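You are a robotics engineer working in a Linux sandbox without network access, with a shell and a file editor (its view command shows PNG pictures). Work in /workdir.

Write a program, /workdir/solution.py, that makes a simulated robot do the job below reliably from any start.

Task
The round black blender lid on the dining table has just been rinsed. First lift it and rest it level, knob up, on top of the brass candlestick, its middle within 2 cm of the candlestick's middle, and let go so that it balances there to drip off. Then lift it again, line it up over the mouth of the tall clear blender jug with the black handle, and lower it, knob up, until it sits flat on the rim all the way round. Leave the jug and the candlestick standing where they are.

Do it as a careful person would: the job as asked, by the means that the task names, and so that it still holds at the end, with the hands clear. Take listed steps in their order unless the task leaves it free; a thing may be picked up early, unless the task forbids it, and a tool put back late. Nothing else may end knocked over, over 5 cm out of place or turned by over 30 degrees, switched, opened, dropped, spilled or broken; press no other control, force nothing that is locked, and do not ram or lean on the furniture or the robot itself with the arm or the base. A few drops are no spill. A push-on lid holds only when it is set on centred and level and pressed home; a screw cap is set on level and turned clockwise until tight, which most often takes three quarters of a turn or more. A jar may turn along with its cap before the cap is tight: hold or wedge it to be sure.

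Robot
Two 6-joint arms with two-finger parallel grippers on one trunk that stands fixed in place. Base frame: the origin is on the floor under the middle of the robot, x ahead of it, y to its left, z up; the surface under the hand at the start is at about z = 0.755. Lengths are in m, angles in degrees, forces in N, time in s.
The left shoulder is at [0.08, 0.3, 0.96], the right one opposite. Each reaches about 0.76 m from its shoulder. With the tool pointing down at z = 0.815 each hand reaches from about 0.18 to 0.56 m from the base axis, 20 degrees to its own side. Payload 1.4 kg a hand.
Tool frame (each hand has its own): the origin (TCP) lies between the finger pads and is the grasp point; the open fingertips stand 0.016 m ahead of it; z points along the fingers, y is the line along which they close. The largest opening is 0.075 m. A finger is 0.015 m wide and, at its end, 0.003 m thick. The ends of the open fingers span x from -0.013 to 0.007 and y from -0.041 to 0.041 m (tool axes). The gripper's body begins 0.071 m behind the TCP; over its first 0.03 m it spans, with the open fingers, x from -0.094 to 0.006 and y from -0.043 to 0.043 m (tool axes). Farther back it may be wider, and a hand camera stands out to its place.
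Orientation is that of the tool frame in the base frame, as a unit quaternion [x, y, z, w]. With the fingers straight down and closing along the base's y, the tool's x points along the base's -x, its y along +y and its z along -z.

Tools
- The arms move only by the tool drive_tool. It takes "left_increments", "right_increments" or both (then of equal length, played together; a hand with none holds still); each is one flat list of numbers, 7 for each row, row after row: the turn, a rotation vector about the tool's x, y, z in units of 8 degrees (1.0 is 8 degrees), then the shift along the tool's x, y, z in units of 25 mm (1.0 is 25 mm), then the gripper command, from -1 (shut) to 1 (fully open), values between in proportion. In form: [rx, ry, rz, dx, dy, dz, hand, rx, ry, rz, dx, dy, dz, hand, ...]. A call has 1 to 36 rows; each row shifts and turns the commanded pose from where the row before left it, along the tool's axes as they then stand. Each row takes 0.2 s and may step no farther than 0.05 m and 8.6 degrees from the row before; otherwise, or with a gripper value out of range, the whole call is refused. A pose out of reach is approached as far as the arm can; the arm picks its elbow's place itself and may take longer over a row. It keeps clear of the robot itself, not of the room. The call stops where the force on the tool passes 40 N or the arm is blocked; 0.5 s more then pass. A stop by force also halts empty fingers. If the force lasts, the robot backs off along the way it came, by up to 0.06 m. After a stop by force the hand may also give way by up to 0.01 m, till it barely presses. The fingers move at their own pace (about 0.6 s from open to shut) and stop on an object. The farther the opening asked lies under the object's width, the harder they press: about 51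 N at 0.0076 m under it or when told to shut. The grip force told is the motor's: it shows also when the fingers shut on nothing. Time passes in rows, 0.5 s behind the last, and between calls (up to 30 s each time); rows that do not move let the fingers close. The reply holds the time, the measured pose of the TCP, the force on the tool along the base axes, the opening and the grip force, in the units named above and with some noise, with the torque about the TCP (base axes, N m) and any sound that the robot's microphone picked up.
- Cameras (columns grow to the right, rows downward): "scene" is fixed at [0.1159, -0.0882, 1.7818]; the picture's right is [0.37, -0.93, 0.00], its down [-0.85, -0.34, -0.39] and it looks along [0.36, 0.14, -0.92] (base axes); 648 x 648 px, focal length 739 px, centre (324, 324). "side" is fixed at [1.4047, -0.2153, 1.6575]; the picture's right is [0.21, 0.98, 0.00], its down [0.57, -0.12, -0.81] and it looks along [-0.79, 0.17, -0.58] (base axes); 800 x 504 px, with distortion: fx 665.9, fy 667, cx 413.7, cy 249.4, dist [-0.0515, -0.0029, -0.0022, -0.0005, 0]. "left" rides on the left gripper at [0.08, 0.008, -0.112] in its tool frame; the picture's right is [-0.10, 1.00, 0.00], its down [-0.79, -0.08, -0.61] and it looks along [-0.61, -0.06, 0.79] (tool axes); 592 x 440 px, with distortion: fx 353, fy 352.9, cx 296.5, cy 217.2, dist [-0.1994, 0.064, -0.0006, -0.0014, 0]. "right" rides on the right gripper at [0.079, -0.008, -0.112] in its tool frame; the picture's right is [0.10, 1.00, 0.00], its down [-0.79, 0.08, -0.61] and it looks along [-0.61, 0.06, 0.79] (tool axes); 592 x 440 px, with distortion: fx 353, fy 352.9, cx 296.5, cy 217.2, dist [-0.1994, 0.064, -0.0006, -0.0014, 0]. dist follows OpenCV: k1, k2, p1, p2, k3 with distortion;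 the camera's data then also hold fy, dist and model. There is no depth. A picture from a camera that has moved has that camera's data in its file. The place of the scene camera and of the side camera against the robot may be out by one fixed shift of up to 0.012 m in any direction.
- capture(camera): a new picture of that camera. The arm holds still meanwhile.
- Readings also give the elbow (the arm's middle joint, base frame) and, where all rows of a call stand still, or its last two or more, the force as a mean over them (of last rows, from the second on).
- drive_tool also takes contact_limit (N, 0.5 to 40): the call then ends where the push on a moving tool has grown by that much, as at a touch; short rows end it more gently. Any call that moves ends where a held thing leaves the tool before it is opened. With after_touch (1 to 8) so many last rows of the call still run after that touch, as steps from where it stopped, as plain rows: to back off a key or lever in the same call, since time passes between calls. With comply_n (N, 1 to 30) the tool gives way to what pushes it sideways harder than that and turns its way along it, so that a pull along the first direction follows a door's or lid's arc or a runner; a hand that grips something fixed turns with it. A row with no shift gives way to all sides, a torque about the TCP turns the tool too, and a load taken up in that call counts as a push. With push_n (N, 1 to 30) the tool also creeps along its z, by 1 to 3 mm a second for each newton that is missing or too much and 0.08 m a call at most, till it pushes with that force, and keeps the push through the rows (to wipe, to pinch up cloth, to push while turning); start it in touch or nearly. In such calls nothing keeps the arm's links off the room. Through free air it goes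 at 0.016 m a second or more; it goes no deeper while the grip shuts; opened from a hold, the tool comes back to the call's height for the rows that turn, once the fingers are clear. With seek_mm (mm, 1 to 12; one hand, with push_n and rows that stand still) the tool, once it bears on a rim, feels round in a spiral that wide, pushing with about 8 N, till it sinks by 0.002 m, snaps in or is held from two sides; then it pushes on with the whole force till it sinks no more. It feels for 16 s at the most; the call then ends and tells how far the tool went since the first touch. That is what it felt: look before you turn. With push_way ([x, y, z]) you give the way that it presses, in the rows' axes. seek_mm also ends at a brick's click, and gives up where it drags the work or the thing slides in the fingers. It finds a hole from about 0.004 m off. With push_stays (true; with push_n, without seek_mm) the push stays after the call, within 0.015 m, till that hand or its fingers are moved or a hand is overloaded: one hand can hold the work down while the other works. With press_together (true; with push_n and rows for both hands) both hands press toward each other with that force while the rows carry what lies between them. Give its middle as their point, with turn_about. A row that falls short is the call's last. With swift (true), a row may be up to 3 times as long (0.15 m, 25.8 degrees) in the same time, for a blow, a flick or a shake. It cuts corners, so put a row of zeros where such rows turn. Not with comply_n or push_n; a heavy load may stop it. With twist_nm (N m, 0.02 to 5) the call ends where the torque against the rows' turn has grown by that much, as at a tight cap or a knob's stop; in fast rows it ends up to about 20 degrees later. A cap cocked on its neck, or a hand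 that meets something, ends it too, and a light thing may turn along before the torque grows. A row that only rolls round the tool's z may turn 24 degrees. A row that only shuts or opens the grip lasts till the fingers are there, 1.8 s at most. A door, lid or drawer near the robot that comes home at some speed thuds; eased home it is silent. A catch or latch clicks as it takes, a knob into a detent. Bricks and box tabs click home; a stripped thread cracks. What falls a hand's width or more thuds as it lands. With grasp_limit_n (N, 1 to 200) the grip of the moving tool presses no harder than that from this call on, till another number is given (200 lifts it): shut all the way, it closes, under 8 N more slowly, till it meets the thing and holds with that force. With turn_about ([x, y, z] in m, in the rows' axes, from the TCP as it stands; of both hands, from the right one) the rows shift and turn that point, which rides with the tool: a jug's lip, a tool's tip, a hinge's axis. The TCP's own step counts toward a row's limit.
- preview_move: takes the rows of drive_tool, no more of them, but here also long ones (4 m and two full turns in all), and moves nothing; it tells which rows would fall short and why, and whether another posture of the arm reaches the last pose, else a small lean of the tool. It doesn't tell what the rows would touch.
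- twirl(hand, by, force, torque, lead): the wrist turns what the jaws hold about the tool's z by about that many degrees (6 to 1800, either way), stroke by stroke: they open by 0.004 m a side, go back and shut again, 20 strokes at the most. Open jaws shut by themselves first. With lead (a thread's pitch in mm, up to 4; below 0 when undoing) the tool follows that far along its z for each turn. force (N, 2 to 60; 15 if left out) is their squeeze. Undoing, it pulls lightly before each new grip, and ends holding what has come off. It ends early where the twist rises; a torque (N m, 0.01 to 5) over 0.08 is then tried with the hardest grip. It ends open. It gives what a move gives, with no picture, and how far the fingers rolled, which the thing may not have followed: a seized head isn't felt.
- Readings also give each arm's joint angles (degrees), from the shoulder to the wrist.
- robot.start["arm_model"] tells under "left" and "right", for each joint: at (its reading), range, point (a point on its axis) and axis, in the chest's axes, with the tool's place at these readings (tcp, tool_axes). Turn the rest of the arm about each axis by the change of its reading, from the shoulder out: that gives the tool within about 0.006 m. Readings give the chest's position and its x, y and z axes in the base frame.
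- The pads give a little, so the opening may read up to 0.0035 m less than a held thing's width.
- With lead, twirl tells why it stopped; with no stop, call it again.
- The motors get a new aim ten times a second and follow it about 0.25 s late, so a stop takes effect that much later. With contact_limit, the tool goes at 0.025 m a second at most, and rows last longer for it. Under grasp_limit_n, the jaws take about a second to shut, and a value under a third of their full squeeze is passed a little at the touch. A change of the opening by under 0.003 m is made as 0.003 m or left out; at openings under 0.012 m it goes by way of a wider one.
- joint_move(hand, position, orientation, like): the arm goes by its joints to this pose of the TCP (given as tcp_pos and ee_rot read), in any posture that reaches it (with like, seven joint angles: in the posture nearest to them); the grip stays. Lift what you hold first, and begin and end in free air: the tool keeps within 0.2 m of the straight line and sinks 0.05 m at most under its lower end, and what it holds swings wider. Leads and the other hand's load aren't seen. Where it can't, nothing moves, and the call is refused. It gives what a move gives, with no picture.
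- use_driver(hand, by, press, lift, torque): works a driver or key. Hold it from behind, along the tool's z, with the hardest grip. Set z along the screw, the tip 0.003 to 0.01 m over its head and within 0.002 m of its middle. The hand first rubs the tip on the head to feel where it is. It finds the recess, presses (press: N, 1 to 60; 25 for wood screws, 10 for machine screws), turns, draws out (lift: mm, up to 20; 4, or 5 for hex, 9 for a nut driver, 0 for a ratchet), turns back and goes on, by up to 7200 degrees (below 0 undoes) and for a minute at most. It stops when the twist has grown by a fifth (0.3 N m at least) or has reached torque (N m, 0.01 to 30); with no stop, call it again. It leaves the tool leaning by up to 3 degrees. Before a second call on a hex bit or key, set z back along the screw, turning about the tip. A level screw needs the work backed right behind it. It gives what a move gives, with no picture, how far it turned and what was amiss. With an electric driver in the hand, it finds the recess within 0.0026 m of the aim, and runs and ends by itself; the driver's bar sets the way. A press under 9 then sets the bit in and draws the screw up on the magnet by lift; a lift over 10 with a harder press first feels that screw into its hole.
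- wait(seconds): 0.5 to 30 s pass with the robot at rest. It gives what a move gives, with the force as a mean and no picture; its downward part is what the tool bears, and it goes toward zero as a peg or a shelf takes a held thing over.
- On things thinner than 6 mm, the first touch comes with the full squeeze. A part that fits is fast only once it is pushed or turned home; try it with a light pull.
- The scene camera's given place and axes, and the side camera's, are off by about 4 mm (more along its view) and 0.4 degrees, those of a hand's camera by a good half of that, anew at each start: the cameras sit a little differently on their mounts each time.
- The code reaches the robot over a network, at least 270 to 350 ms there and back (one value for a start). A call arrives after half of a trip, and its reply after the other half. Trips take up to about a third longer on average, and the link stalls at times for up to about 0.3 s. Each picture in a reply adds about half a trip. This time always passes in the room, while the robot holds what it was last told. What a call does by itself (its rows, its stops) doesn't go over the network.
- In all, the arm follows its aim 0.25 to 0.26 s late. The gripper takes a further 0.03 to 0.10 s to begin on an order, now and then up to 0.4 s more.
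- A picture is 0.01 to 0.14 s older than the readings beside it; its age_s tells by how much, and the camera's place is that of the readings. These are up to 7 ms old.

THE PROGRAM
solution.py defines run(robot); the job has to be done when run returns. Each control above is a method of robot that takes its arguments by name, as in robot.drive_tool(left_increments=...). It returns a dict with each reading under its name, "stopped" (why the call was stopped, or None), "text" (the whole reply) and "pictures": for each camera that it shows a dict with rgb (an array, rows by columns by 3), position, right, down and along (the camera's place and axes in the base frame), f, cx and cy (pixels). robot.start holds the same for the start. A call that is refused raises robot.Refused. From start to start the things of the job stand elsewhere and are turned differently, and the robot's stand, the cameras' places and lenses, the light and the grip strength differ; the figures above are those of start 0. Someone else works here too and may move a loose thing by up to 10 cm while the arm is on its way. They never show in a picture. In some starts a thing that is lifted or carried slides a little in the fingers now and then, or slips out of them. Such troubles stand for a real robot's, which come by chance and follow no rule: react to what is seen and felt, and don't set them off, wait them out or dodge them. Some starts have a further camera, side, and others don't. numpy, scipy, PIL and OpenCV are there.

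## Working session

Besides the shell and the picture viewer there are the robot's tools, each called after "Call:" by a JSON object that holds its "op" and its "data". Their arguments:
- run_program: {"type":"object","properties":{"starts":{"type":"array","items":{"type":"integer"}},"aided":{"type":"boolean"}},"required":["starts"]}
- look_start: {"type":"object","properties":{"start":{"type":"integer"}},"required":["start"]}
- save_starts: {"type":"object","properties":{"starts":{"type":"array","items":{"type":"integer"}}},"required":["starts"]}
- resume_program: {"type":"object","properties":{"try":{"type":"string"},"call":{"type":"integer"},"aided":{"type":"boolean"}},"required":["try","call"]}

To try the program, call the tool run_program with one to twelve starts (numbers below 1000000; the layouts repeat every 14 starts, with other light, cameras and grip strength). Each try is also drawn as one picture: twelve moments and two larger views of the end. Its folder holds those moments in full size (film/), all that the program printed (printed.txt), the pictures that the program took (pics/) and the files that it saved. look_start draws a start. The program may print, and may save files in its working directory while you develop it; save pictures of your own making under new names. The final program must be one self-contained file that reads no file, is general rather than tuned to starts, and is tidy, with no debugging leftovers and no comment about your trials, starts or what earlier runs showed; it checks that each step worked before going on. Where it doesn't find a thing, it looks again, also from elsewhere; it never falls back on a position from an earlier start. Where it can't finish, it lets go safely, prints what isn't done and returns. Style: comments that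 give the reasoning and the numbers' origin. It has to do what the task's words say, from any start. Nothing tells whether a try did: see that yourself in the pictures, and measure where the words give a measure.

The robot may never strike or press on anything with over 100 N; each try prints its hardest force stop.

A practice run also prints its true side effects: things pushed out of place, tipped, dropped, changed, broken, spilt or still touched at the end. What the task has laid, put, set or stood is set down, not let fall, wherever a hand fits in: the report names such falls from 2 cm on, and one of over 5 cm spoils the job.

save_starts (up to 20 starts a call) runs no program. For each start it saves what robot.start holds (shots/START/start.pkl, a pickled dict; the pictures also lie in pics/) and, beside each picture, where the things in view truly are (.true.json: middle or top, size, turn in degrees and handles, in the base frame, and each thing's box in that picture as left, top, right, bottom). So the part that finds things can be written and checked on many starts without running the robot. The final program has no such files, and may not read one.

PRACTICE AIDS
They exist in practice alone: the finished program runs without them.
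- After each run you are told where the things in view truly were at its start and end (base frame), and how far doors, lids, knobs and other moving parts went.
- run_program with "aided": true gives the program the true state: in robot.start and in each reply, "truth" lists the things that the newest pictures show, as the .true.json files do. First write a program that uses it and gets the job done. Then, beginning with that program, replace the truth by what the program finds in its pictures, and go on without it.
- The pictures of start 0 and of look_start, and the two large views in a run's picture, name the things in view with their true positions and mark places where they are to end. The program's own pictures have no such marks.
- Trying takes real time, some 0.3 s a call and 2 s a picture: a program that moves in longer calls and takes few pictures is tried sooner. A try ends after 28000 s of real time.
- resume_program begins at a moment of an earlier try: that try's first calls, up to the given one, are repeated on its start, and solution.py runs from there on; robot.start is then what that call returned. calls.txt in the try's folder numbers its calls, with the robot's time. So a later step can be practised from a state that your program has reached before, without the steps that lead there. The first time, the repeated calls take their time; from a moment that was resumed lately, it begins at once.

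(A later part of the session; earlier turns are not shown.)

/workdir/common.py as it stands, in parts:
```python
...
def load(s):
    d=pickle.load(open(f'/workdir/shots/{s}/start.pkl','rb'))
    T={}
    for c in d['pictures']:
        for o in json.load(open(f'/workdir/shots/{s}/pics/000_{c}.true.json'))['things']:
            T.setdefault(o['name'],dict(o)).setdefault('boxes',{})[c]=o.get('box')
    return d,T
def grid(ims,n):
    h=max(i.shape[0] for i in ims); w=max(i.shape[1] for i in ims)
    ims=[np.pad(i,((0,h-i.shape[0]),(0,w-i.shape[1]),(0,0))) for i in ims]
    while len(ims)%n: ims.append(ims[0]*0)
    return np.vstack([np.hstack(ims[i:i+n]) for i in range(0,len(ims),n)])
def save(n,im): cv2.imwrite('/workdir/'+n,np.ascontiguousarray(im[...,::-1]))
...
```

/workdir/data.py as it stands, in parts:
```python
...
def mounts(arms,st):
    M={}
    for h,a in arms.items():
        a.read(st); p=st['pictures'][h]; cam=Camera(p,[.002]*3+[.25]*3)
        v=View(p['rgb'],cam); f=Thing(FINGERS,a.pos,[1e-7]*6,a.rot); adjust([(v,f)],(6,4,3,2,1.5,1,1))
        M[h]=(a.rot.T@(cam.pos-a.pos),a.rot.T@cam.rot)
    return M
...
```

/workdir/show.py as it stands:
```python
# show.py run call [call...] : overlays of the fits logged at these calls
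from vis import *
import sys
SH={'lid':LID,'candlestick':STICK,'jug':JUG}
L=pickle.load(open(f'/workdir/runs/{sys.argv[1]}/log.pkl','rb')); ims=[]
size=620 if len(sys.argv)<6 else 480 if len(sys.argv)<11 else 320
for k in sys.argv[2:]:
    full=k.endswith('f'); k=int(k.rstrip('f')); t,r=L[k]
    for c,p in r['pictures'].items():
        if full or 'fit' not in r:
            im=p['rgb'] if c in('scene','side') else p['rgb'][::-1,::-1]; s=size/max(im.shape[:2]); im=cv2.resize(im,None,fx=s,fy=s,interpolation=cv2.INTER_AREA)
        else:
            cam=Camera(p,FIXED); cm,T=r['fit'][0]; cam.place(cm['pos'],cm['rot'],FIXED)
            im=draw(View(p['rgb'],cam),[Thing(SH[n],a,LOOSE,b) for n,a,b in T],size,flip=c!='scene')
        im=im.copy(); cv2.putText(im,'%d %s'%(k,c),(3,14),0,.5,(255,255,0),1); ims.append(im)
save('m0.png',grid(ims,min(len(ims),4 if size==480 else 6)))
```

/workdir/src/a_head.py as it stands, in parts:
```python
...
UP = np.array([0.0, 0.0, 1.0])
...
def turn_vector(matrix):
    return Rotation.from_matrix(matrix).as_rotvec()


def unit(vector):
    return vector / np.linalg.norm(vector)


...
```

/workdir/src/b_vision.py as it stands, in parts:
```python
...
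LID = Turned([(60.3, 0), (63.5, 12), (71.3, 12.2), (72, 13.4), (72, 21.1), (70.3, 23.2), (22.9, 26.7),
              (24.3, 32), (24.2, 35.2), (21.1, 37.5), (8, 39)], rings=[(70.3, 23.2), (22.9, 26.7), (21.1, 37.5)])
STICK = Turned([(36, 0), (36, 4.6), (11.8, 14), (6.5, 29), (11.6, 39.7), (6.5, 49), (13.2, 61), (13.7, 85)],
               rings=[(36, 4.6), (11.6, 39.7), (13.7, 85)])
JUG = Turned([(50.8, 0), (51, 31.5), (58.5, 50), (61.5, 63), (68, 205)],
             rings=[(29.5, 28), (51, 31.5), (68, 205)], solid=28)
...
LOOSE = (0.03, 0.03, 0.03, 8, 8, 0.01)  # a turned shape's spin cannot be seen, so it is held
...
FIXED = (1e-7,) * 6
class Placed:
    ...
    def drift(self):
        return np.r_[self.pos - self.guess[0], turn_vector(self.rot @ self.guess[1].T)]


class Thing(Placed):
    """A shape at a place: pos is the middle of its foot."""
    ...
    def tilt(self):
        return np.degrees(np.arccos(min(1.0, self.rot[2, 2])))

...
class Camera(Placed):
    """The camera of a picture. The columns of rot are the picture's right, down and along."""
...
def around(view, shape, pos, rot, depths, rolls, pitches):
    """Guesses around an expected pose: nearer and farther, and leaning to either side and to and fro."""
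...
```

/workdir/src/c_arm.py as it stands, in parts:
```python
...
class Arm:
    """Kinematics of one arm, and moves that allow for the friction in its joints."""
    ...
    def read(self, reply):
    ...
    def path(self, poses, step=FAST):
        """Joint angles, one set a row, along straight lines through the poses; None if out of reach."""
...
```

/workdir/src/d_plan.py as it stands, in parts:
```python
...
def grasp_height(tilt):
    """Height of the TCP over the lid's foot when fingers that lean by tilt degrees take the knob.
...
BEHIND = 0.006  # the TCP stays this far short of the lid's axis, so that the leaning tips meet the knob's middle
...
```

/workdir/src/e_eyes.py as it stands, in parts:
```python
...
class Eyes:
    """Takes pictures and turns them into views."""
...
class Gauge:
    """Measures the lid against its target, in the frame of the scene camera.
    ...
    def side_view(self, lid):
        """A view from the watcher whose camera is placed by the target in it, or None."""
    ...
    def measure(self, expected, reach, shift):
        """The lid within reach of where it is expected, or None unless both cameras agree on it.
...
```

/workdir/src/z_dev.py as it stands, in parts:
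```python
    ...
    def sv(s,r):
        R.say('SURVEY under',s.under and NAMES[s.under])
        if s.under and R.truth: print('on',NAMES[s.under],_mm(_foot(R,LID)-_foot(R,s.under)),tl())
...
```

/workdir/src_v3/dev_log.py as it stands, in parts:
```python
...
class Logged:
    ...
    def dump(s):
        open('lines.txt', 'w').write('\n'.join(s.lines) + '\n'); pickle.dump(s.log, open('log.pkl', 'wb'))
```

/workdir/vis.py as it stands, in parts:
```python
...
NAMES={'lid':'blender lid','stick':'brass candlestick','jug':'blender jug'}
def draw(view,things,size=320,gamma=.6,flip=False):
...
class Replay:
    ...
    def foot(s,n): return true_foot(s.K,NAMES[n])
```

```bash
cd /workdir && grep -v "note" runs/015_start28/lines.txt | cut -c1-170 | awk '$1>=44 && $1<=170' | head -110
```

```text
44 94s   travel left err [-1.8, 0.1, -0.2] [0.1, 0.3, -0.0] F [-1.8, -1.7, -2.7]
45 94s SURVEY under candlestick
45 94s PLAN [0.45, 0.24, 0.84] [0.53, 0.05, 0.96] ('left', 44, -7, -27, 1, 1)
46 99s   travel left err [-1.5, 0.1, -0.4] [-0.2, 0.2, -0.1] F [-0.5, 1.3, 1.4]
48 99s own left 0.55 tcp [-94.4, -1.1, 92.5] th 39.1 roll 1.9 dev [3.8, -3.1, 6.5] w 0.0749 true [0.458, 0.251, 0.84] 0
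49 104s   step left err [0.8, 0.2, 0.2] [0.3, -0.1, 0.1] F [-4.4, -0.8, -0.3]
50 104s own left 0.52 tcp [-8.2, 1.8, 75.2] th 39.3 roll 0.1 dev [2.7, -1.6, -0.5] w 0.0749 true [0.458, 0.251, 0.84] 0
51 107s   step left err [0.9, -0.8, 0.9] [-0.3, 0.0, -0.0] F [0.2, 1.0, 1.8]
52 107s own left 0.49 tcp [-4.4, 1.2, 55.7] th 39.2 roll 0.1 dev [-0.7, -2.2, -0.5] w 0.0749 true [0.458, 0.251, 0.84] 0
53 110s   step left err [0.3, 0.0, -1.0] [-0.1, 0.0, -0.0] F [-2.0, 0.8, 2.5]
54 110s own left 0.51 tcp [-5.4, 0.5, 43.3] th 39.3 roll -0.3 dev [-0.4, -0.2, -0.0] w 0.0749 true [0.458, 0.251, 0.84] 0
59 118s own left 0.52 tcp [-5.5, -0.4, 42.6] th 39.1 roll -0.1 dev [0.2, 0.8, 0.6] w 0.0504 true [0.456, 0.251, 0.88] 0
59 118s PICKED shift [5.0, 3.5, 15.3]
61 124s   travel left err [0.3, 0.4, -0.2] [0.0, 0.1, -0.1] F [-5.9, 3.2, -5.3]
62 130s WATCH right [0.42, -0.126, 1.013] [56.0]
64 131s own left 0.57 tcp [-5.5, -0.1, 42.6] th 39.1 roll -0.8 dev [0.1, 0.2, -0.0] w 0.0504 true [0.542, 0.062, 1.003] 0
66 131s gauge 0.46 0.69 [0.83] new 0.46 est [-0.2, 2.9, 49.4] t2.8 [1.3, 2.4] dev [-0.2, 2.9, 4.4] | err [-2.0, -2.2, 5.9] t 0
67 137s   step left err [-1.6, -0.6, -1.6] [0.3, 0.2, -0.2] F [7.4, -3.7, 2.7]
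69 137s gauge 0.50 0.65 [0.81]  est [-1.7, 0.2, 27.5] t1.5 [-0.4, -1.4] dev [0.1, 0.6, -0.3] | err [-1.4, -0.9, 6.0] t 3
70 141s   step left err [-0.9, -1.2, -0.6] [0.1, 0.2, 0.2] F [10.9, -4.4, 2.6]
72 141s gauge 0.50 0.65 [0.82]  est [-1.7, -2.8, 7.1] t0.1 [0.1, -0.1] dev [-0.7, -1.7, -0.3] | err [-1.4, -1.9, 6.6] t 2
73 145s   step left err [0.6, 2.1, 0.3] [-0.1, -0.0, -0.1] F [4.7, -3.1, 0.7]
75 145s gauge 0.50 0.69 [0.75]  est [0.0, 1.0, 8.6] t0.2 [0.2, 0.1] dev [-0.6, -1.0, 0.3] | err [-1.7, -1.1, 6.1] t 2
76 149s   step left err [0.0, -1.3, 4.6] [-0.2, -0.2, -0.0] F [5.2, -2.5, 1.9]
78 149s gauge 0.54 0.65 [0.72]  est [1.4, 0.4, -1.8] t0.4 [-0.4, 0.0] dev [1.3, 1.9, -0.0] | err [-1.3, -1.6, 6.7] t 2
79 152s   step left err [0.4, 0.0, 9.9] [-0.7, -0.7, -0.1] F [7.7, -3.7, 3.7]
81 152s gauge 0.58 0.62 [0.95]  est [2.0, 0.2, -4.0] t1.3 [-1.1, 0.7] dev [1.0, 0.6, -0.1] | err [-0.8, -0.9, 6.5] t 2
84 157s own left 0.57 tcp [-5.4, -0.0, 42.7] th 39.1 roll -0.8 dev [-0.0, -0.1, -0.0] w 0.0502 true [0.543, 0.058, 1.001] 2
86 157s gauge 0.45 0.67 [0.77]  est [1.0, -1.6, 46.6] t2.7 [-0.2, 2.6] dev [1.0, -1.6, 1.6] | err [-1.7, -2.7, 5.1] t 2
87 163s   step left err [0.6, -0.4, -2.2] [0.2, 0.3, -0.1] F [7.3, -4.6, 3.1]
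89 163s gauge 0.52 0.64 [0.83]  est [0.6, 0.8, 25.0] t1.9 [-0.5, -1.8] dev [0.2, 1.0, 0.6] | err [-2.2, -1.3, 6.5] t 4
90 167s   step left err [-0.8, -0.7, 0.9] [0.0, 0.3, -0.1] F [5.2, -3.3, 1.1]
92 167s gauge 0.50 0.66 [0.83]  est [-2.2, -2.7, 9.2] t0.1 [0.0, -0.1] dev [-1.1, -2.0, 0.3] | err [-1.9, -1.8, 6.7] t 2
93 171s   step left err [0.2, 2.1, -3.7] [0.3, 0.1, 0.2] F [6.2, -4.1, 1.1]
95 171s gauge 0.47 0.69 [0.97]  est [-0.4, 1.6, 4.4] t0.6 [0.5, -0.3] dev [-0.6, -0.8, 0.1] | err [-2.2, -2.5, 6.9] t 2
96 175s   step left err [-0.4, -1.0, 3.0] [-0.3, -0.4, -0.1] F [6.0, -2.8, 2.1]
98 175s gauge 0.51 0.67 [0.85]  est [1.7, 1.4, 10.5] t0.2 [-0.2, 0.0] dev [1.8, 2.6, -0.5] | err [-2.0, -1.7, 7.0] t 2
99 180s   step left err [1.1, 0.1, 3.7] [0.0, 0.1, -0.0] F [5.0, -2.8, 0.2]
101 180s gauge 0.51 0.67 [0.88]  est [1.1, 0.1, 12.2] t0.1 [-0.1, 0.0] dev [0.0, -0.0, 0.5] | err [-1.7, -2.0, 6.7] t 2
102 183s   step left err [-1.6, -0.9, -3.3] [0.0, 0.0, 0.3] F [9.6, -5.3, 4.1]
104 183s gauge 0.47 0.64 [0.69]  est [-1.6, -0.4, 4.5] t0.3 [0.0, -0.3] dev [-0.0, 0.5, -0.2] | err [-2.4, -1.5, 7.0] t 2
105 187s   step left err [1.3, 0.7, 5.9] [-0.4, -0.3, -0.0] F [-0.1, -1.2, 1.7]
107 187s gauge 0.57 0.63 [0.83]  est [0.7, -2.2, -3.9] t0.6 [-0.5, 0.2] dev [-0.7, -2.6, 0.6] | err [-2.0, -2.3, 6.6] t 2
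108 190s   step left err [0.1, -1.1, 10.8] [-1.3, -1.1, -0.3] F [0.9, -0.7, 2.2]
110 190s gauge 0.57 0.65 [0.84]  est [1.4, -2.3, -3.4] t2.2 [-1.6, 1.5] dev [0.4, -0.2, -0.4] | err [-1.4, -2.4, 6.1] t 2
113 196s own left 0.56 tcp [-5.5, -0.1, 42.6] th 39.2 roll -0.6 dev [-0.1, 0.0, 0.0] w 0.0502 true [0.546, 0.056, 1.0] 3
115 196s gauge 0.46 0.61 [0.84]  est [4.4, -3.2, 46.0] t3.8 [-1.0, 3.7] dev [6.5, -5.3, 1.0] | err [-1.4, -2.2, 5.5] t 3
116 201s   step left err [0.5, 1.6, -2.3] [0.3, 0.5, 0.1] F [8.7, -4.8, 2.9]
118 201s gauge 0.52 0.68 [0.89]  est [-2.2, 6.3, 24.5] t1.7 [-0.1, -1.7] dev [-0.2, 2.4, 0.9] | err [-2.0, -0.7, 7.0] t 4
119 205s   step left err [-0.8, 0.2, 1.5] [0.2, 0.1, -0.1] F [5.9, -2.9, 0.8]
121 205s gauge 0.50 0.65 [0.69]  est [-3.0, 1.3, 9.5] t0.3 [-0.3, -0.2] dev [-0.0, -1.0, 0.1] | err [-1.7, -1.8, 7.0] t 2
122 209s   step left err [0.3, -0.8, 2.1] [-0.3, -0.3, 0.0] F [7.0, -2.7, 2.1]
124 209s gauge 0.57 0.62 []  est [-1.3, 0.2, -3.7] t0.8 [-0.8, 0.1] dev [0.3, -0.9, -0.4] | err [-1.1, -1.9, 6.8] t 2
125 212s   step left err [0.6, -1.8, 10.9] [-1.0, -1.7, 0.0] F [4.8, -2.7, 3.9]
127 212s gauge 0.57 0.64 []  est [-0.5, -1.2, -2.5] t2.5 [-2.2, 1.1] dev [-0.2, -0.8, 0.3] | err [-1.3, -2.3, 6.0] t 3
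130 217s own left 0.57 tcp [-5.5, -0.1, 42.7] th 39.2 roll -0.5 dev [0.0, -0.1, -0.0] w 0.0502 true [0.541, 0.058, 1.0] 3
132 217s gauge 0.47 0.70 [0.81]  est [1.1, 0.2, 46.1] t3.1 [-2.9, 0.8] dev [5.9, -3.2, 1.1] | err [0.3, -0.9, 6.6] t 3
133 223s   step left err [0.3, 0.5, -0.8] [-0.0, 0.6, 0.2] F [7.2, -3.1, 3.3]
135 223s gauge 0.49 0.70 [1.06]  est [-7.3, 2.5, 24.6] t1.1 [1.0, 0.4] dev [-2.4, -1.4, -0.6] | err [-2.1, -1.6, 7.1] t 1
136 227s   step left err [-0.6, -0.2, 0.1] [0.2, -0.1, -0.0] F [4.1, -1.3, 1.1]
138 227s gauge 0.50 0.65 [0.77]  est [-4.5, 5.3, 8.2] t0.1 [-0.1, -0.1] dev [0.9, 1.9, 0.2] | err [-2.2, -1.8, 6.7] t 2
139 231s   step left err [-0.9, -0.1, 0.5] [0.1, -0.3, -0.1] F [7.3, -2.7, 1.7]
141 231s gauge 0.46 0.73 [0.73]  est [-3.6, 5.0, 8.2] t1.2 [-0.9, -0.7] dev [1.8, 1.6, -0.4] | err [-0.4, -1.1, 6.7] t 2
142 235s   step left err [-0.1, -0.3, -1.1] [0.0, 0.3, -0.0] F [4.9, -2.9, 0.7]
144 235s gauge 0.48 0.63 [1.01]  est [-7.0, 0.8, 7.1] t0.8 [0.6, 0.4] dev [-1.9, -2.4, 0.2] | err [-1.8, -2.3, 6.6] t 1
145 239s   step left err [-0.1, 0.4, 2.9] [-0.3, -0.4, 0.2] F [9.6, -5.4, 2.7]
147 239s gauge 0.50 0.65 [0.86]  est [-6.0, 2.4, 9.9] t1.1 [0.6, 0.9] dev [-1.5, -1.3, -1.1] | err [-2.8, -2.7, 6.4] t 1
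148 242s   step left err [0.9, -1.5, 0.7] [-0.2, -0.1, 0.1] F [4.6, -2.6, 0.1]
150 242s gauge 0.56 0.63 [0.88]  est [-2.8, 2.1, -3.0] t0.9 [0.3, 0.9] dev [1.1, 0.3, 1.4] | err [-1.6, -2.0, 6.5] t 1
151 246s   step left err [2.2, -1.7, 10.3] [-0.7, -1.4, -0.1] F [5.5, -3.8, 3.2]
153 246s gauge 0.58 0.65 [0.9]  est [-1.0, 0.6, -3.9] t2.1 [-1.1, 1.8] dev [0.6, -0.6, -0.4] | err [-1.8, -2.5, 6.6] t 2
156 251s own left 0.56 tcp [-5.5, -0.1, 42.6] th 39.4 roll -0.6 dev [-0.1, 0.1, 0.0] w 0.0502 true [0.542, 0.059, 0.998] 2
158 251s gauge 0.51 0.61 [1.11]  est [0.2, 0.5, 45.3] t1.7 [-1.0, 1.4] dev [6.6, -5.5, 0.3] | err [-1.5, -1.6, 6.8] t 2
159 257s   step left err [-1.0, -0.1, -1.9] [-0.1, 0.2, 0.0] F [6.1, -3.1, 2.0]
161 257s gauge 0.51 0.68 [0.99]  est [-7.1, 6.1, 22.2] t0.8 [0.3, 0.8] dev [0.4, 0.3, -1.2] | err [-1.9, -2.0, 6.7] t 1
162 260s   step left err [0.8, 0.6, 1.6] [0.3, -0.0, 0.3] F [5.4, -2.1, 1.1]
164 260s gauge 0.51 0.67 [0.99]  est [-6.2, 6.2, 10.0] t0.4 [0.1, 0.3] dev [-0.7, -0.6, 0.3] | err [-2.0, -1.9, 6.5] t 1
165 264s   step left err [0.4, -0.8, 11.6] [-0.8, -1.5, -0.2] F [5.1, -3.0, 2.9]
167 264s gauge 0.49 0.69 [0.82]  est [-4.5, 6.3, 6.8] t0.3 [-0.3, -0.2] dev [0.4, 1.8, -0.0] | err [-1.3, -1.7, 6.3] t 2
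168 268s SETBACK the lid does not go home on the jug
169 274s   travel right err [1.8, -1.0, 3.6] [0.1, -0.4, 0.1] F [-1.8, 1.9, -1.2]
```

```bash
cd /workdir && grep -v "note [cj]\|step" runs/015_start27/lines.txt | cut -c1-170 | head -48
```

```text
1 4s   travel right err [-1.3, -0.1, -0.7] [0.0, 0.1, -0.1] F [0.9, 0.3, 1.5]
2 7s   travel left err [-0.2, -0.9, -0.1] [0.0, 0.1, -0.1] F [3.8, 0.0, 1.8]
3 7s note lid 0.54 [0.568, -0.135, 0.755] err [-4.5, 15.0, 0.5] 
3 7s SURVEY under None
3 7s PLAN [0.57, -0.14, 0.76] [0.42, 0.23, 0.84] ('right', 50, 18, 56, 0, 0)
4 13s   travel right err [0.1, 1.1, -1.2] [0.0, 0.5, -0.2] F [-4.2, -2.0, 2.1]
6 13s own right 0.53 tcp [-95.7, 13.7, 86.9] th 51.4 roll 0.6 dev [1.6, -13.9, -10.0] w 0.0749 true [0.573, -0.15, 0.755] 0
8 19s own right 0.56 tcp [-6.0, 8.7, 72.1] th 52.2 roll -0.1 dev [2.7, -7.4, 1.7] w 0.0749 true [0.573, -0.15, 0.755] 0
10 22s own right 0.56 tcp [-4.9, -1.8, 73.0] th 51.9 roll -0.1 dev [-0.4, 0.1, 0.1] w 0.0749 true [0.573, -0.15, 0.755] 0
12 25s own right 0.48 tcp [-7.8, -1.5, 52.5] th 51.6 roll -0.0 dev [-0.7, 2.7, -0.8] w 0.0749 true [0.573, -0.15, 0.755] 0
14 28s own right 0.48 tcp [-6.0, -0.5, 42.2] th 51.0 roll 0.2 dev [0.2, -0.1, 0.0] w 0.0749 true [0.573, -0.15, 0.755] 0
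19 35s own right 0.52 tcp [-5.8, 0.1, 42.9] th 51.6 roll -0.1 dev [-0.6, -0.6, -0.7] w 0.05 true [0.573, -0.15, 0.794] 0
19 35s PICKED shift [4.7, -17.9, -6.2]
21 40s STOP stopped in row 7 (right hand): the held thing left the tool; the commanded pose is now the measured one
21 40s SETBACK the lid slipped out of the fingers
25 47s LET GO
26 52s   travel right err [-2.2, -0.2, -0.9] [-0.1, 0.1, 0.3] F [-1.0, 2.6, -2.9]
27 52s note lid 0.52 [0.535, -0.058, 0.755] err [-5.3, 14.4, 0.5] 
27 52s SURVEY under None
27 52s PLAN [0.53, -0.06, 0.76] [0.42, 0.23, 0.84] ('left', 38, -37, -12, 0, 0)
28 59s   travel left err [0.3, 0.5, -0.8] [-0.3, 0.4, 0.2] F [-3.5, 3.7, -0.3]
30 59s own left 0.52 tcp [-109.4, 21.1, 88.1] th 34.1 roll -1.3 dev [3.9, -26.5, 20.3] w 0.0749 true [0.54, -0.072, 0.755] 0
32 65s own left 0.57 tcp [-8.6, 2.7, 70.8] th 34.5 roll -0.3 dev [0.4, -2.5, 2.9] w 0.0749 true [0.54, -0.072, 0.755] 0
34 68s own left 0.53 tcp [-7.4, 0.4, 54.8] th 34.5 roll 0.2 dev [0.2, -0.6, -0.1] w 0.0749 true [0.54, -0.072, 0.755] 0
36 70s own left 0.53 tcp [-5.4, -0.2, 45.6] th 34.4 roll 0.0 dev [-0.7, 0.1, -0.5] w 0.0749 true [0.54, -0.072, 0.755] 0
41 78s own left 0.56 tcp [-5.8, -0.2, 46.0] th 34.0 roll 0.8 dev [0.1, -0.9, -0.3] w 0.0493 true [0.539, -0.074, 0.791] 0
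41 78s PICKED shift [1.7, -28.6, 15.7]
43 82s STOP stopped in row 4 (left hand): the held thing left the tool; the commanded pose is now the measured one
43 82s SETBACK the lid slipped out of the fingers
47 90s LET GO
48 95s   travel left err [-1.0, -1.7, -0.7] [0.0, -0.2, 0.1] F [-1.1, -1.6, -1.9]
49 95s note lid 0.53 [0.533, -0.052, 0.755] err [-3.8, 16.9, 0.5] 
49 95s SURVEY under None
49 95s PLAN [0.53, -0.05, 0.76] [0.42, 0.23, 0.84] ('left', 38, -39, -16, -2, -4)
50 102s   travel left err [2.2, 1.7, -0.5] [0.0, -0.1, 0.2] F [-0.8, 0.7, 0.0]
52 102s own left 0.52 tcp [-90.6, 4.2, 102.5] th 34.2 roll -0.9 dev [1.7, -0.8, 5.1] w 0.0749 true [0.537, -0.069, 0.755] 0
54 108s own left 0.56 tcp [-8.4, 0.3, 74.2] th 34.8 roll -0.3 dev [1.2, -1.8, 1.4] w 0.0749 true [0.537, -0.069, 0.755] 0
56 110s own left 0.54 tcp [-7.3, 0.6, 54.3] th 35.0 roll 0.2 dev [0.3, -0.7, -0.3] w 0.0749 true [0.537, -0.069, 0.755] 0
58 113s own left 0.54 tcp [-6.0, -0.1, 43.4] th 34.3 roll 0.1 dev [-0.4, -0.1, -0.0] w 0.0749 true [0.537, -0.069, 0.755] 0
61 120s SETBACK the lid slipped out of the fingers
62 121s STOP stopped in row 1 (left hand): the held thing left the tool; the commanded pose is now the measured one
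65 127s LET GO
66 133s   travel left err [-1.8, -0.4, -1.7] [-0.2, -0.0, 0.2] F [-0.8, -1.8, -2.3]
67 133s note lid 0.52 [0.533, -0.055, 0.755] err [-4.5, 13.7, 0.5] 
67 133s SURVEY under None
67 133s PLAN [0.53, -0.06, 0.76] [0.42, 0.23, 0.84] ('left', 41, -39, -16, -2, -5)
68 140s   travel left err [0.1, -2.5, 2.1] [0.2, -0.3, 0.2] F [-4.2, 3.5, 0.4]
70 140s own left 0.55 tcp [-86.9, -4.2, 99.5] th 37.4 roll -0.4 dev [1.6, 4.0, 5.0] w 0.0749 true [0.537, -0.069, 0.755] 0
```

```bash
cd /workdir && python show.py 015_start28 65 80 65f 66 && grep -n "gauge\|WATCH" runs/015_start28/lines.txt | tail -8 | cut -c1-170
```

```text
142:202 335s gauge 0.46 0.69 [1.01] new 0.48 est [-0.2, 3.3, 45.3] t0.8 [0.3, 0.7] dev [-0.2, 3.3, 0.3] | err [0.1, -0.8, -1.2] t 0
144:205 342s gauge 0.47 0.66 [0.85]  est [1.2, 1.5, 20.3] t1.1 [0.4, -1.0] dev [-0.4, 0.4, -0.3] | err [-0.5, 0.4, -1.2] t 0
146:208 346s gauge 0.49 0.67 [1.03]  est [-1.4, -0.1, 9.0] t0.3 [0.2, 0.3] dev [-0.1, -1.2, 0.1] | err [-0.2, -1.2, -0.5] t 1
148:211 349s gauge 0.41 0.66 [1.03]  est [-0.7, -1.6, 6.3] t2.6 [1.0, 2.4] dev [-1.0, -1.4, -2.2] | err [-0.4, -1.7, -3.2] t 1
150:214 353s gauge 0.50 0.61 [0.84]  est [1.0, 1.5, 15.1] t2.5 [-1.2, -2.2] dev [1.5, 3.2, 2.4] | err [0.3, 0.5, 2.6] t 2
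152:217 357s gauge 0.47 0.67 [0.66]  est [-0.9, -0.4, 1.6] t0.4 [-0.1, -0.4] dev [-0.0, -2.2, 0.4] | err [0.3, 0.5, -0.9] t 1
154:220 360s gauge 0.56 0.59 [1.02]  est [1.7, -2.3, -10.1] t0.5 [-0.3, 0.4] dev [-0.1, -1.3, -0.0] | err [0.9, -1.4, -0.6] t 1
156:225 369s gauge 0.58 0.64 []  est [1.5, -2.1, -12.4] t0.6 [-0.3, -0.5] dev [1.5, -2.1, -0.4] | err [0.7, -1.2, 0.1] t 0
```

View /workdir/m0.png

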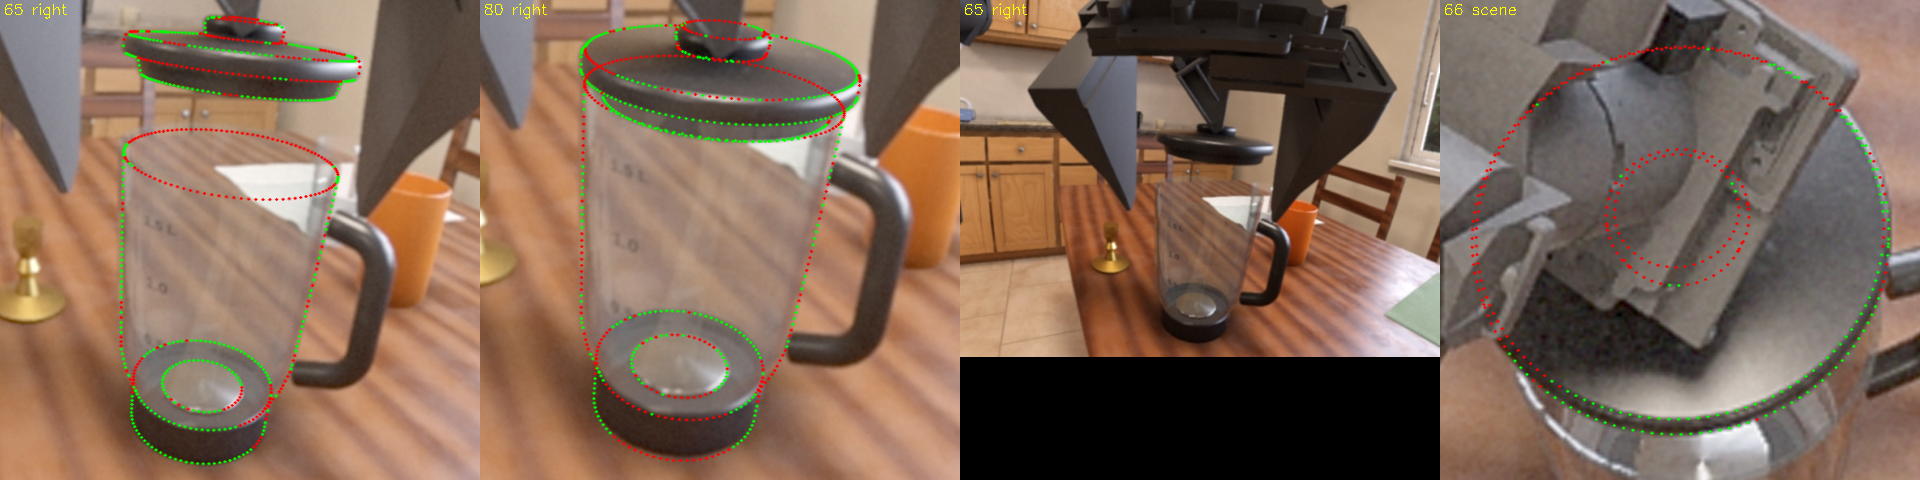

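```bash
cd /workdir && cat > t35.py <<'EOF'
# collect the first gauge calls of each station
from vis import *
import os
out=[]
for run in [r for r in sorted(os.listdir('runs')) if r[:3]>='008' and os.path.exists(f'runs/{r}/log.pkl')]:
    R=Replay(run); last=None; n=0
    for k,(t,r) in enumerate(R.L):
        if not('fit' in r and len(r['fit'][0][1])==2): continue
        (_,lp,lr),(tn,tp,_)=r['fit'][0][1]; h=list(r['pictures'])[0]; w=R.arms[h]; o=R.arms['left' if h=='right' else 'right']
        for a in R.arms.values(): a.read(r['state'])
        K=R.L[k+1][1]['known']
        new=last is None or np.linalg.norm(last-w.pos)>.005; last=w.pos
        if not new or NAMES['lid'] not in K or o.width<.04: continue
        R.K=K; d=R.foot('lid')-R.foot('jug' if tn=='jug' else 'stick')
        if np.linalg.norm(lp-tp-d)>.02: continue
        n+=1
        if n>6: break
        out.append(dict(run=run,k=k,start={a:b for a,b in R.start.items() if a!='pictures'},mount=R.eyes.mounts[w],state=r['state'],pics={**r['pictures'],**R.L[k+1][1]['pictures']},h=h,tn=tn,tp=tp,d=d,lr=lr,tilt=K[NAMES['lid']].get('tilt'),yaw=K[NAMES['jug']]['yaw']))
pickle.dump(out,open('sides.pkl','wb')); print(len(out),sum(o['tn']=='jug' for o in out))
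EOF
OMP_NUM_THREADS=1 python t35.py
cat > sides.py <<'EOF'
from vis import *
import vis
S=pickle.load(open('sides.pkl','rb'))
hold=lambda o:grasp_height(np.degrees(np.arccos(-o.rot[2,2])))*UP-BEHIND*unit(o.rot[:,2]*[1,1,0])
class Rep:
    def __init__(s,d):
        s.start=d['start']; s.d=d; s.arms={h:Arm(s,h) for h in ('left','right')}
        for a in s.arms.values(): a.read(d['state'])
        s.w=s.arms[d['h']]; s.o=s.arms['left' if d['h']=='right' else 'right']
        s.eyes=Eyes.__new__(Eyes); s.eyes.robot=s; s.eyes.arms=list(s.arms.values()); s.eyes.mounts={s.w:d['mount']}
        s.shape=JUG if d['tn']=='jug' else STICK
    def capture(s,camera): return {'pictures':{camera:s.d['pics'][camera]}}
EOF
cat > t36.py <<'EOF'
from sides import *
import sys
real=vis.match; MODE=sys.argv[1]
def m2(view,guesses,reach,tries=5,rough=100):
    r=real(view,guesses,reach,tries,rough); sh=guesses[0].shape
    if sh is LID or MODE=='base': return r
    T=r[0][1]; dd,rr,pp,n=eval(MODE)
    G=around(view,sh,T.pos,T.rot,dd,rr,pp); r2=real(view,G,.006,n,200)
    return max(r,r2,key=lambda x:x[0][0])
vis.match=m2
rng=np.random.default_rng(0); rows=[]; t0=time.time()
for d in S:
    if d['tn']!=sys.argv[2]: continue
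    R=Rep(d); G=Gauge(R.eyes,R.w,Thing(R.shape,d['tp'],FIXED)); ex=Thing(LID,d['tp']+d['d']+rng.normal(0,.002,3),LOOSE,d['lr'])
    lid=G.measure(ex,.014,R.o.pos-hold(R.o)-ex.pos)
    e=(lid.pos-d['tp']-d['d'])*1000 if lid else np.full(3,np.nan); rows.append([G.found,*e,lid.tilt()-d['tilt'] if lid else np.nan])
    if not lid or abs(e[2])>2.5 or np.hypot(*e[:2])>3.5: print('  ',d['run'],d['k'],np.round(rows[-1],2))
r=np.array(rows); print(MODE,len(r),'support mean %.3f min %.2f'%(r[:,0].mean(),r[:,0].min()),'mean',np.nanmean(r[:,1:],0),'rms',np.sqrt(np.nanmean(r[:,1:]**2,0)),'%.1fs'%((time.time()-t0)/len(r)))
EOF
export OMP_NUM_THREADS=1; time (python t36.py base jug > o0.txt & python t36.py "(np.linspace(-.016,.016,5),(-1.5,0,1.5),range(-4,5,2),8)" jug > o1.txt; wait); cat o0.txt o1.txt
```

```text
93 45
   008_start3 56 [ 0.52  2.83  3.39 -1.41  0.63]
   009_start6 90 [ 0.55  5.49 -0.37 -1.33  0.13]
   011_start5 74 [ 0.51  3.79  0.4  -2.59  1.45]
   011_start8 61 [ 0.55  1.22  0.49 -3.21  0.34]
   014_start1 73 [ 0.53  1.    1.31 -2.51  0.71]
   014_start8 81 [ 0.54  0.39  1.4  -2.76  0.55]
   015_start28 65 [ 0.46 -1.97 -2.16  5.89  2.75]
   015_start30 80 [ 0.55  1.7   2.55 -2.97  1.42]
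base 45 support mean 0.508 min 0.44 mean [ 0.92  0.57 -0.97  0.47] rms [1.71 1.27 1.74 0.79] 2.1s
   008_start3 56 [ 0.52  2.83  3.39 -1.41  0.63]
   009_start6 90 [ 0.55  4.99 -0.78 -1.54  0.41]
   011_start5 74 [ 0.51  3.79  0.4  -2.59  1.45]
   011_start8 61 [ 0.55  1.24  0.49 -3.22  0.35]
   013_start2 97 [ 0.48  0.82 -0.62 -2.56  1.99]
   014_start8 81 [ 0.54  0.41  1.39 -2.76  0.56]
   015_start28 65 [ 0.46 -0.74 -1.25  6.98  2.16]
   015_start30 80 [ 0.55  2.12  3.67 -2.89  1.13]
(np.linspace(-.016,.016,5),(-1.5,0,1.5),range(-4,5,2),8) 45 support mean 0.509 min 0.44 mean [ 1.01  0.61 -0.97  0.45] rms [1.7  1.34 1.84 0.73] 2.4s
real	1m48.256s
user	3m18.687s
sys	0m0.633s
```

```bash
cd /workdir && cat > t37.py <<'EOF'
from sides import *
import sys
ims=[]
for key in sys.argv[1:]:
    run,k=key.split(':'); d=[d for d in S if d['run']==run and d['k']==int(k)][0]
    R=Rep(d); G=Gauge(R.eyes,R.w,Thing(R.shape,d['tp'],FIXED)); v=G.side_view(None); T=G.target
    print(key,'cam as fitted',(v.camera.pos-T.pos)*1000,'as read',(np.array(d['pics'][d['h']]['position'])-T.pos)*1000,'turn',np.degrees(turn_vector(v.camera.rot@Camera(d['pics'][d['h']],FIXED).rot.T)))
    ims.append(draw(v,[T],900,.8,True))
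    v2=copy.copy(v); v2.rgb=np.clip((v.rgb-cv2.GaussianBlur(v.rgb,(0,0),4))*5+128,0,255); 
    o=v2.outline; A=o(T); v2.outline=lambda t:tuple(a[[A[1][:,0].argmin(),A[1][:,0].argmax(),A[1][:,1].argmin(),A[1][:,1].argmax()]] for a in A)
    ims.append(draw(v2,[T],900,1,True))
save('m0.png',grid(ims,2))
EOF
python t37.py 015_start28:65
```

```text
015_start28:65 cam as fitted [-190.95 -299.22  315.28] as read [-183.94 -288.12  297.7 ] turn [-1.69 -1.92  1.38]
```

View /workdir/m0.png

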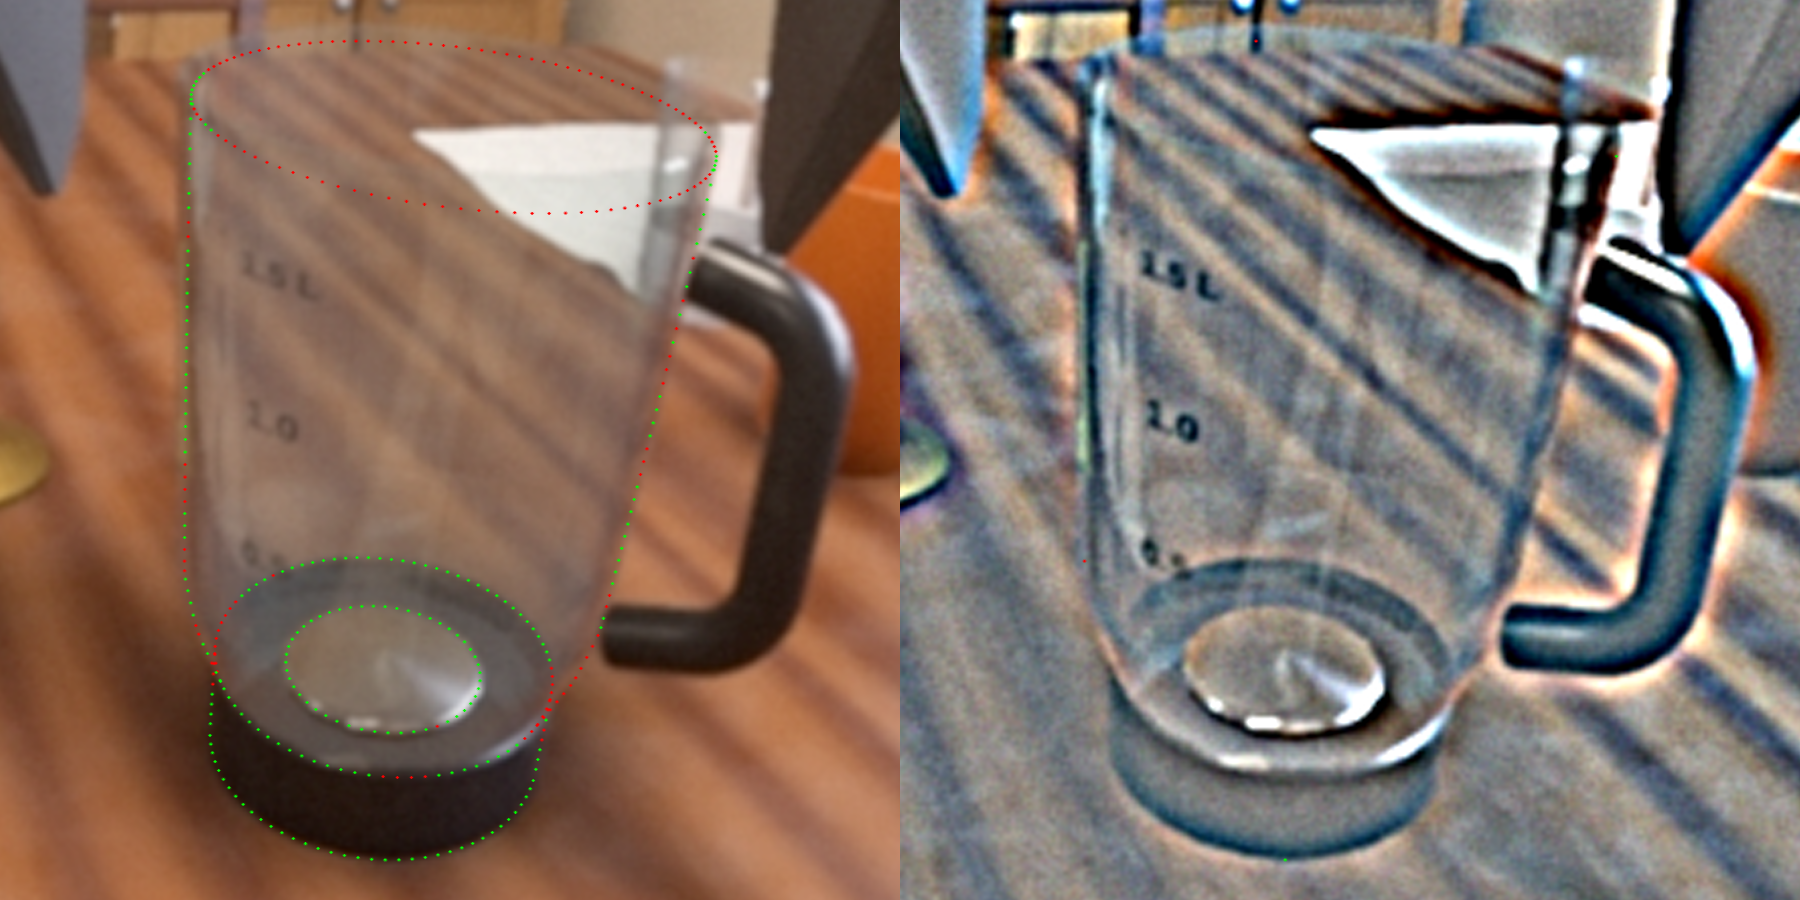

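```bash
cd /workdir && cat > t38.py <<'EOF'
from sides import *
import sys
rng=np.random.default_rng(0); rows=[]
for d in S:
    if d['tn']!=sys.argv[1]: continue
    R=Rep(d); G=Gauge(R.eyes,R.w,Thing(R.shape,d['tp'],FIXED)); ex=Thing(LID,d['tp']+d['d']+rng.normal(0,.002,3),LOOSE,d['lr'])
    lid=G.measure(ex,.014,R.o.pos-hold(R.o)-ex.pos)
    if not lid: continue
    c0=Camera(d['pics'][d['h']],FIXED); pos,rot=G.station; ray=unit((d['tp']-pos)*[1,1,0]); left=np.cross(UP,ray); t=np.degrees(turn_vector(rot@c0.rot.T))
    e=(lid.pos-d['tp']-d['d'])*1000; sv,av=lid.views
    rows.append([(pos-c0.pos)[2]*1000,(pos-c0.pos)@ray*1000,t@left,t@ray,sv.camera.drift()[:3]@ray*1000,e@ray,e@left,e[2]])
    print(d['run'].ljust(12),d['h'][0],np.round(rows[-1],1))
r=np.array(rows); print('dz dray pitch roll camdrift eray eleft ez\n',r.mean(0),r.std(0)); print(np.corrcoef(r.T).round(2))
EOF
export OMP_NUM_THREADS=1; time (python t38.py jug > o0.txt & python t38.py candlestick > o1.txt; wait); cat o0.txt; tail -11 o1.txt
```

```text
008_start1   r [-1.1  4.3 -0.1 -1.  -0.1  1.  -0.5 -2.2]
008_start3   r [ 3.7 -5.7  0.7 -5.5 -4.9  4.4 -0.7 -1.4]
009_start0   r [-3.7  2.8 -1.5 -2.8  1.9 -2.1  0.5 -1.3]
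009_start2   r [ 1.3 -3.4  1.6 -1.9 -2.5  0.6 -1.1 -2.2]
009_start6   l [-7.7  0.9  2.7 -3.3  0.1  3.7  4.1 -1.3]
009_start8   r [ 4.1  1.1 -0.3 -3.2 -0.8  1.  -1.2 -2.1]
009_start8   r [-6.5 -8.8 -2.6 -3.5  5.8  1.1  1.9 -1.1]
011_start4   r [-1.2  4.8 -1.2 -3.2  1.6  0.4 -0.9 -0.4]
011_start5   r [-5.3 -3.5 -1.7 -0.2 -6.1  2.2 -3.1 -2.6]
011_start6   r [  2.5 -10.1  -2.5  -6.8   1.9   0.9  -2.1  -1.3]
011_start7   r [ -7.3 -14.2   0.1   5.4  -1.8   0.7   0.5  -0.3]
011_start8   r [-0.1 -1.4 -0.9 -3.2 -1.3  0.9 -0.9 -3.2]
011_start9   r [-9.8 -0.2  5.5  4.6 -1.   0.5  0.  -0.5]
012_start10  r [-0.4  3.8  1.   3.1  1.   1.3 -1.3 -0.4]
012_start11  r [ 0.1 13.4 -0.4 -2.3  2.2  0.4  0.3 -0.8]
012_start12  r [-2.8 -7.6  0.1  2.  -3.3  0.7  0.6 -0.6]
012_start13  r [-1.4  6.2 -0.1 -1.1  2.8  0.4 -2.9 -0.5]
012_start14  r [-2.9  1.1 -1.5 -2.5  2.9  1.3  0.  -1.1]
012_start15  r [-2.5 14.  -0.4 -0.8  1.7  1.2 -1.8 -0.3]
013_start1   r [-1.3  3.2 -0.2 -1.   1.4  2.4 -1.1 -2.1]
013_start10  r [ 2.5  3.8  1.3  3.1  1.4  2.5 -1.2 -0.2]
013_start2   r [ 2.7 -3.1  1.7 -2.1 -0.2 -0.3 -1.  -2.5]
013_start3   l [ -0.7 -19.5   0.9  -0.7   5.1  -1.6  -0.4   1.8]
013_start4   r [-1.5  4.7 -1.2 -3.3  0.7  1.1 -1.1 -1.3]
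013_start4   r [-1.4  1.5 -1.6 -2.8 -2.4  0.3 -0.5 -1.1]
013_start6   r [ 2.7 -9.7 -2.4 -6.7  0.5  1.7 -2.6 -1.3]
014_start1   r [-1.3  3.4 -0.2 -1.   1.4  1.6 -0.3 -2.5]
014_start12  r [ 0.5 -7.   0.5  2.1 -3.4 -0.1  0.3 -0.4]
014_start12  r [-6.  -9.1  0.1  1.6  1.5  0.2 -0.4 -1.1]
014_start13  r [-0.8  9.3 -1.3 -1.3  0.1  0.7 -1.5 -1.1]
014_start8   r [ 0.1 -1.5 -0.9 -3.2 -1.4  1.4  0.2 -2.8]
014_start9   r [-11.2  16.3   4.6  -1.7   3.3  -1.6   1.5  -0.7]
015_start20  l [-5.2  8.9  3.1 -3.   1.6  0.6  1.5 -1.8]
015_start21  r [ -7.1 -12.8   1.    5.7   0.8   1.4   0.3  -0.5]
015_start22  r [-0.  -1.5 -0.9 -3.  -1.3 -1.1 -0.8 -2.3]
015_start23  r [-2.8 -9.3  5.8  2.7  2.5  2.4  1.9  0.7]
015_start24  r [-3.2 -0.2  1.2  3.1  1.5  1.5 -1.2 -0.8]
015_start25  r [ 0.4  7.2  0.  -2.4 -0.3 -0.9 -0.1  0.1]
015_start26  r [ 0.2 -6.8  0.2  2.2  3.   1.  -0.1 -0.4]
015_start27  r [-1.  19.8  0.2 -1.9  0.2  0.4 -0.3 -0.7]
015_start28  r [ 17.6 -13.1   0.4  -2.5  -1.2  -2.9   0.5   5.9]
015_start28  r [ -1.7 -13.9  -1.1  -2.6   0.2  -0.8  -0.2  -1.2]
015_start29  r [-2.6 -3.3 -0.4 -0.8  2.5  2.2 -1.2 -1.5]
015_start30  r [-2.4  5.4  1.1 -2.4  1.7  3.  -0.7 -3. ]
015_start31  l [-5.5  5.6  0.8 -2.2  2.9 -1.9  2.   0.6]
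dz dray pitch roll camdrift eray eleft ez
 [-1.56 -0.54  0.24 -1.12  0.49  0.75 -0.33 -0.97] [4.45 8.51 1.84 2.88 2.35 1.45 1.33 1.45]
[[ 1.   -0.18 -0.3  -0.35 -0.23 -0.14 -0.34  0.36]
 [-0.18  1.    0.11 -0.17  0.13  0.02 -0.03 -0.25]
 [-0.3   0.11  1.    0.45  0.06  0.05  0.46  0.2 ]
 [-0.35 -0.17  0.45  1.   -0.02  0.05  0.09  0.22]
 [-0.23  0.13  0.06 -0.02  1.   -0.17  0.22  0.19]
 [-0.14  0.02  0.05  0.05 -0.17  1.   -0.13 -0.47]
 [-0.34 -0.03  0.46  0.09  0.22 -0.13  1.    0.24]
 [ 0.36 -0.25  0.2   0.22  0.19 -0.47  0.24  1.  ]]
015_start31  l [-1.   4.6  1.8 -1.2  2.6 -0.6  1.1  1. ]
dz dray pitch roll camdrift eray eleft ez
 [ 0.75 -0.29  0.61 -1.72  2.65 -0.9   0.38  1.09] [2.48 8.14 1.07 1.86 1.37 0.92 0.62 0.65]
[[ 1.   -0.19  0.04  0.18 -0.1   0.16  0.07  0.15]
 [-0.19  1.   -0.35 -0.16 -0.02 -0.29 -0.23 -0.09]
 [ 0.04 -0.35  1.   -0.18 -0.45  0.15  0.27  0.35]
 [ 0.18 -0.16 -0.18  1.    0.29 -0.02 -0.12 -0.33]
 [-0.1  -0.02 -0.45  0.29  1.    0.14  0.02 -0.34]
 [ 0.16 -0.29  0.15 -0.02  0.14  1.    0.23 -0.26]
 [ 0.07 -0.23  0.27 -0.12  0.02  0.23  1.    0.29]
 [ 0.15 -0.09  0.35 -0.33 -0.34 -0.26  0.29  1.  ]]
real	1m38.208s
user	3m5.326s
sys	0m0.816s
```

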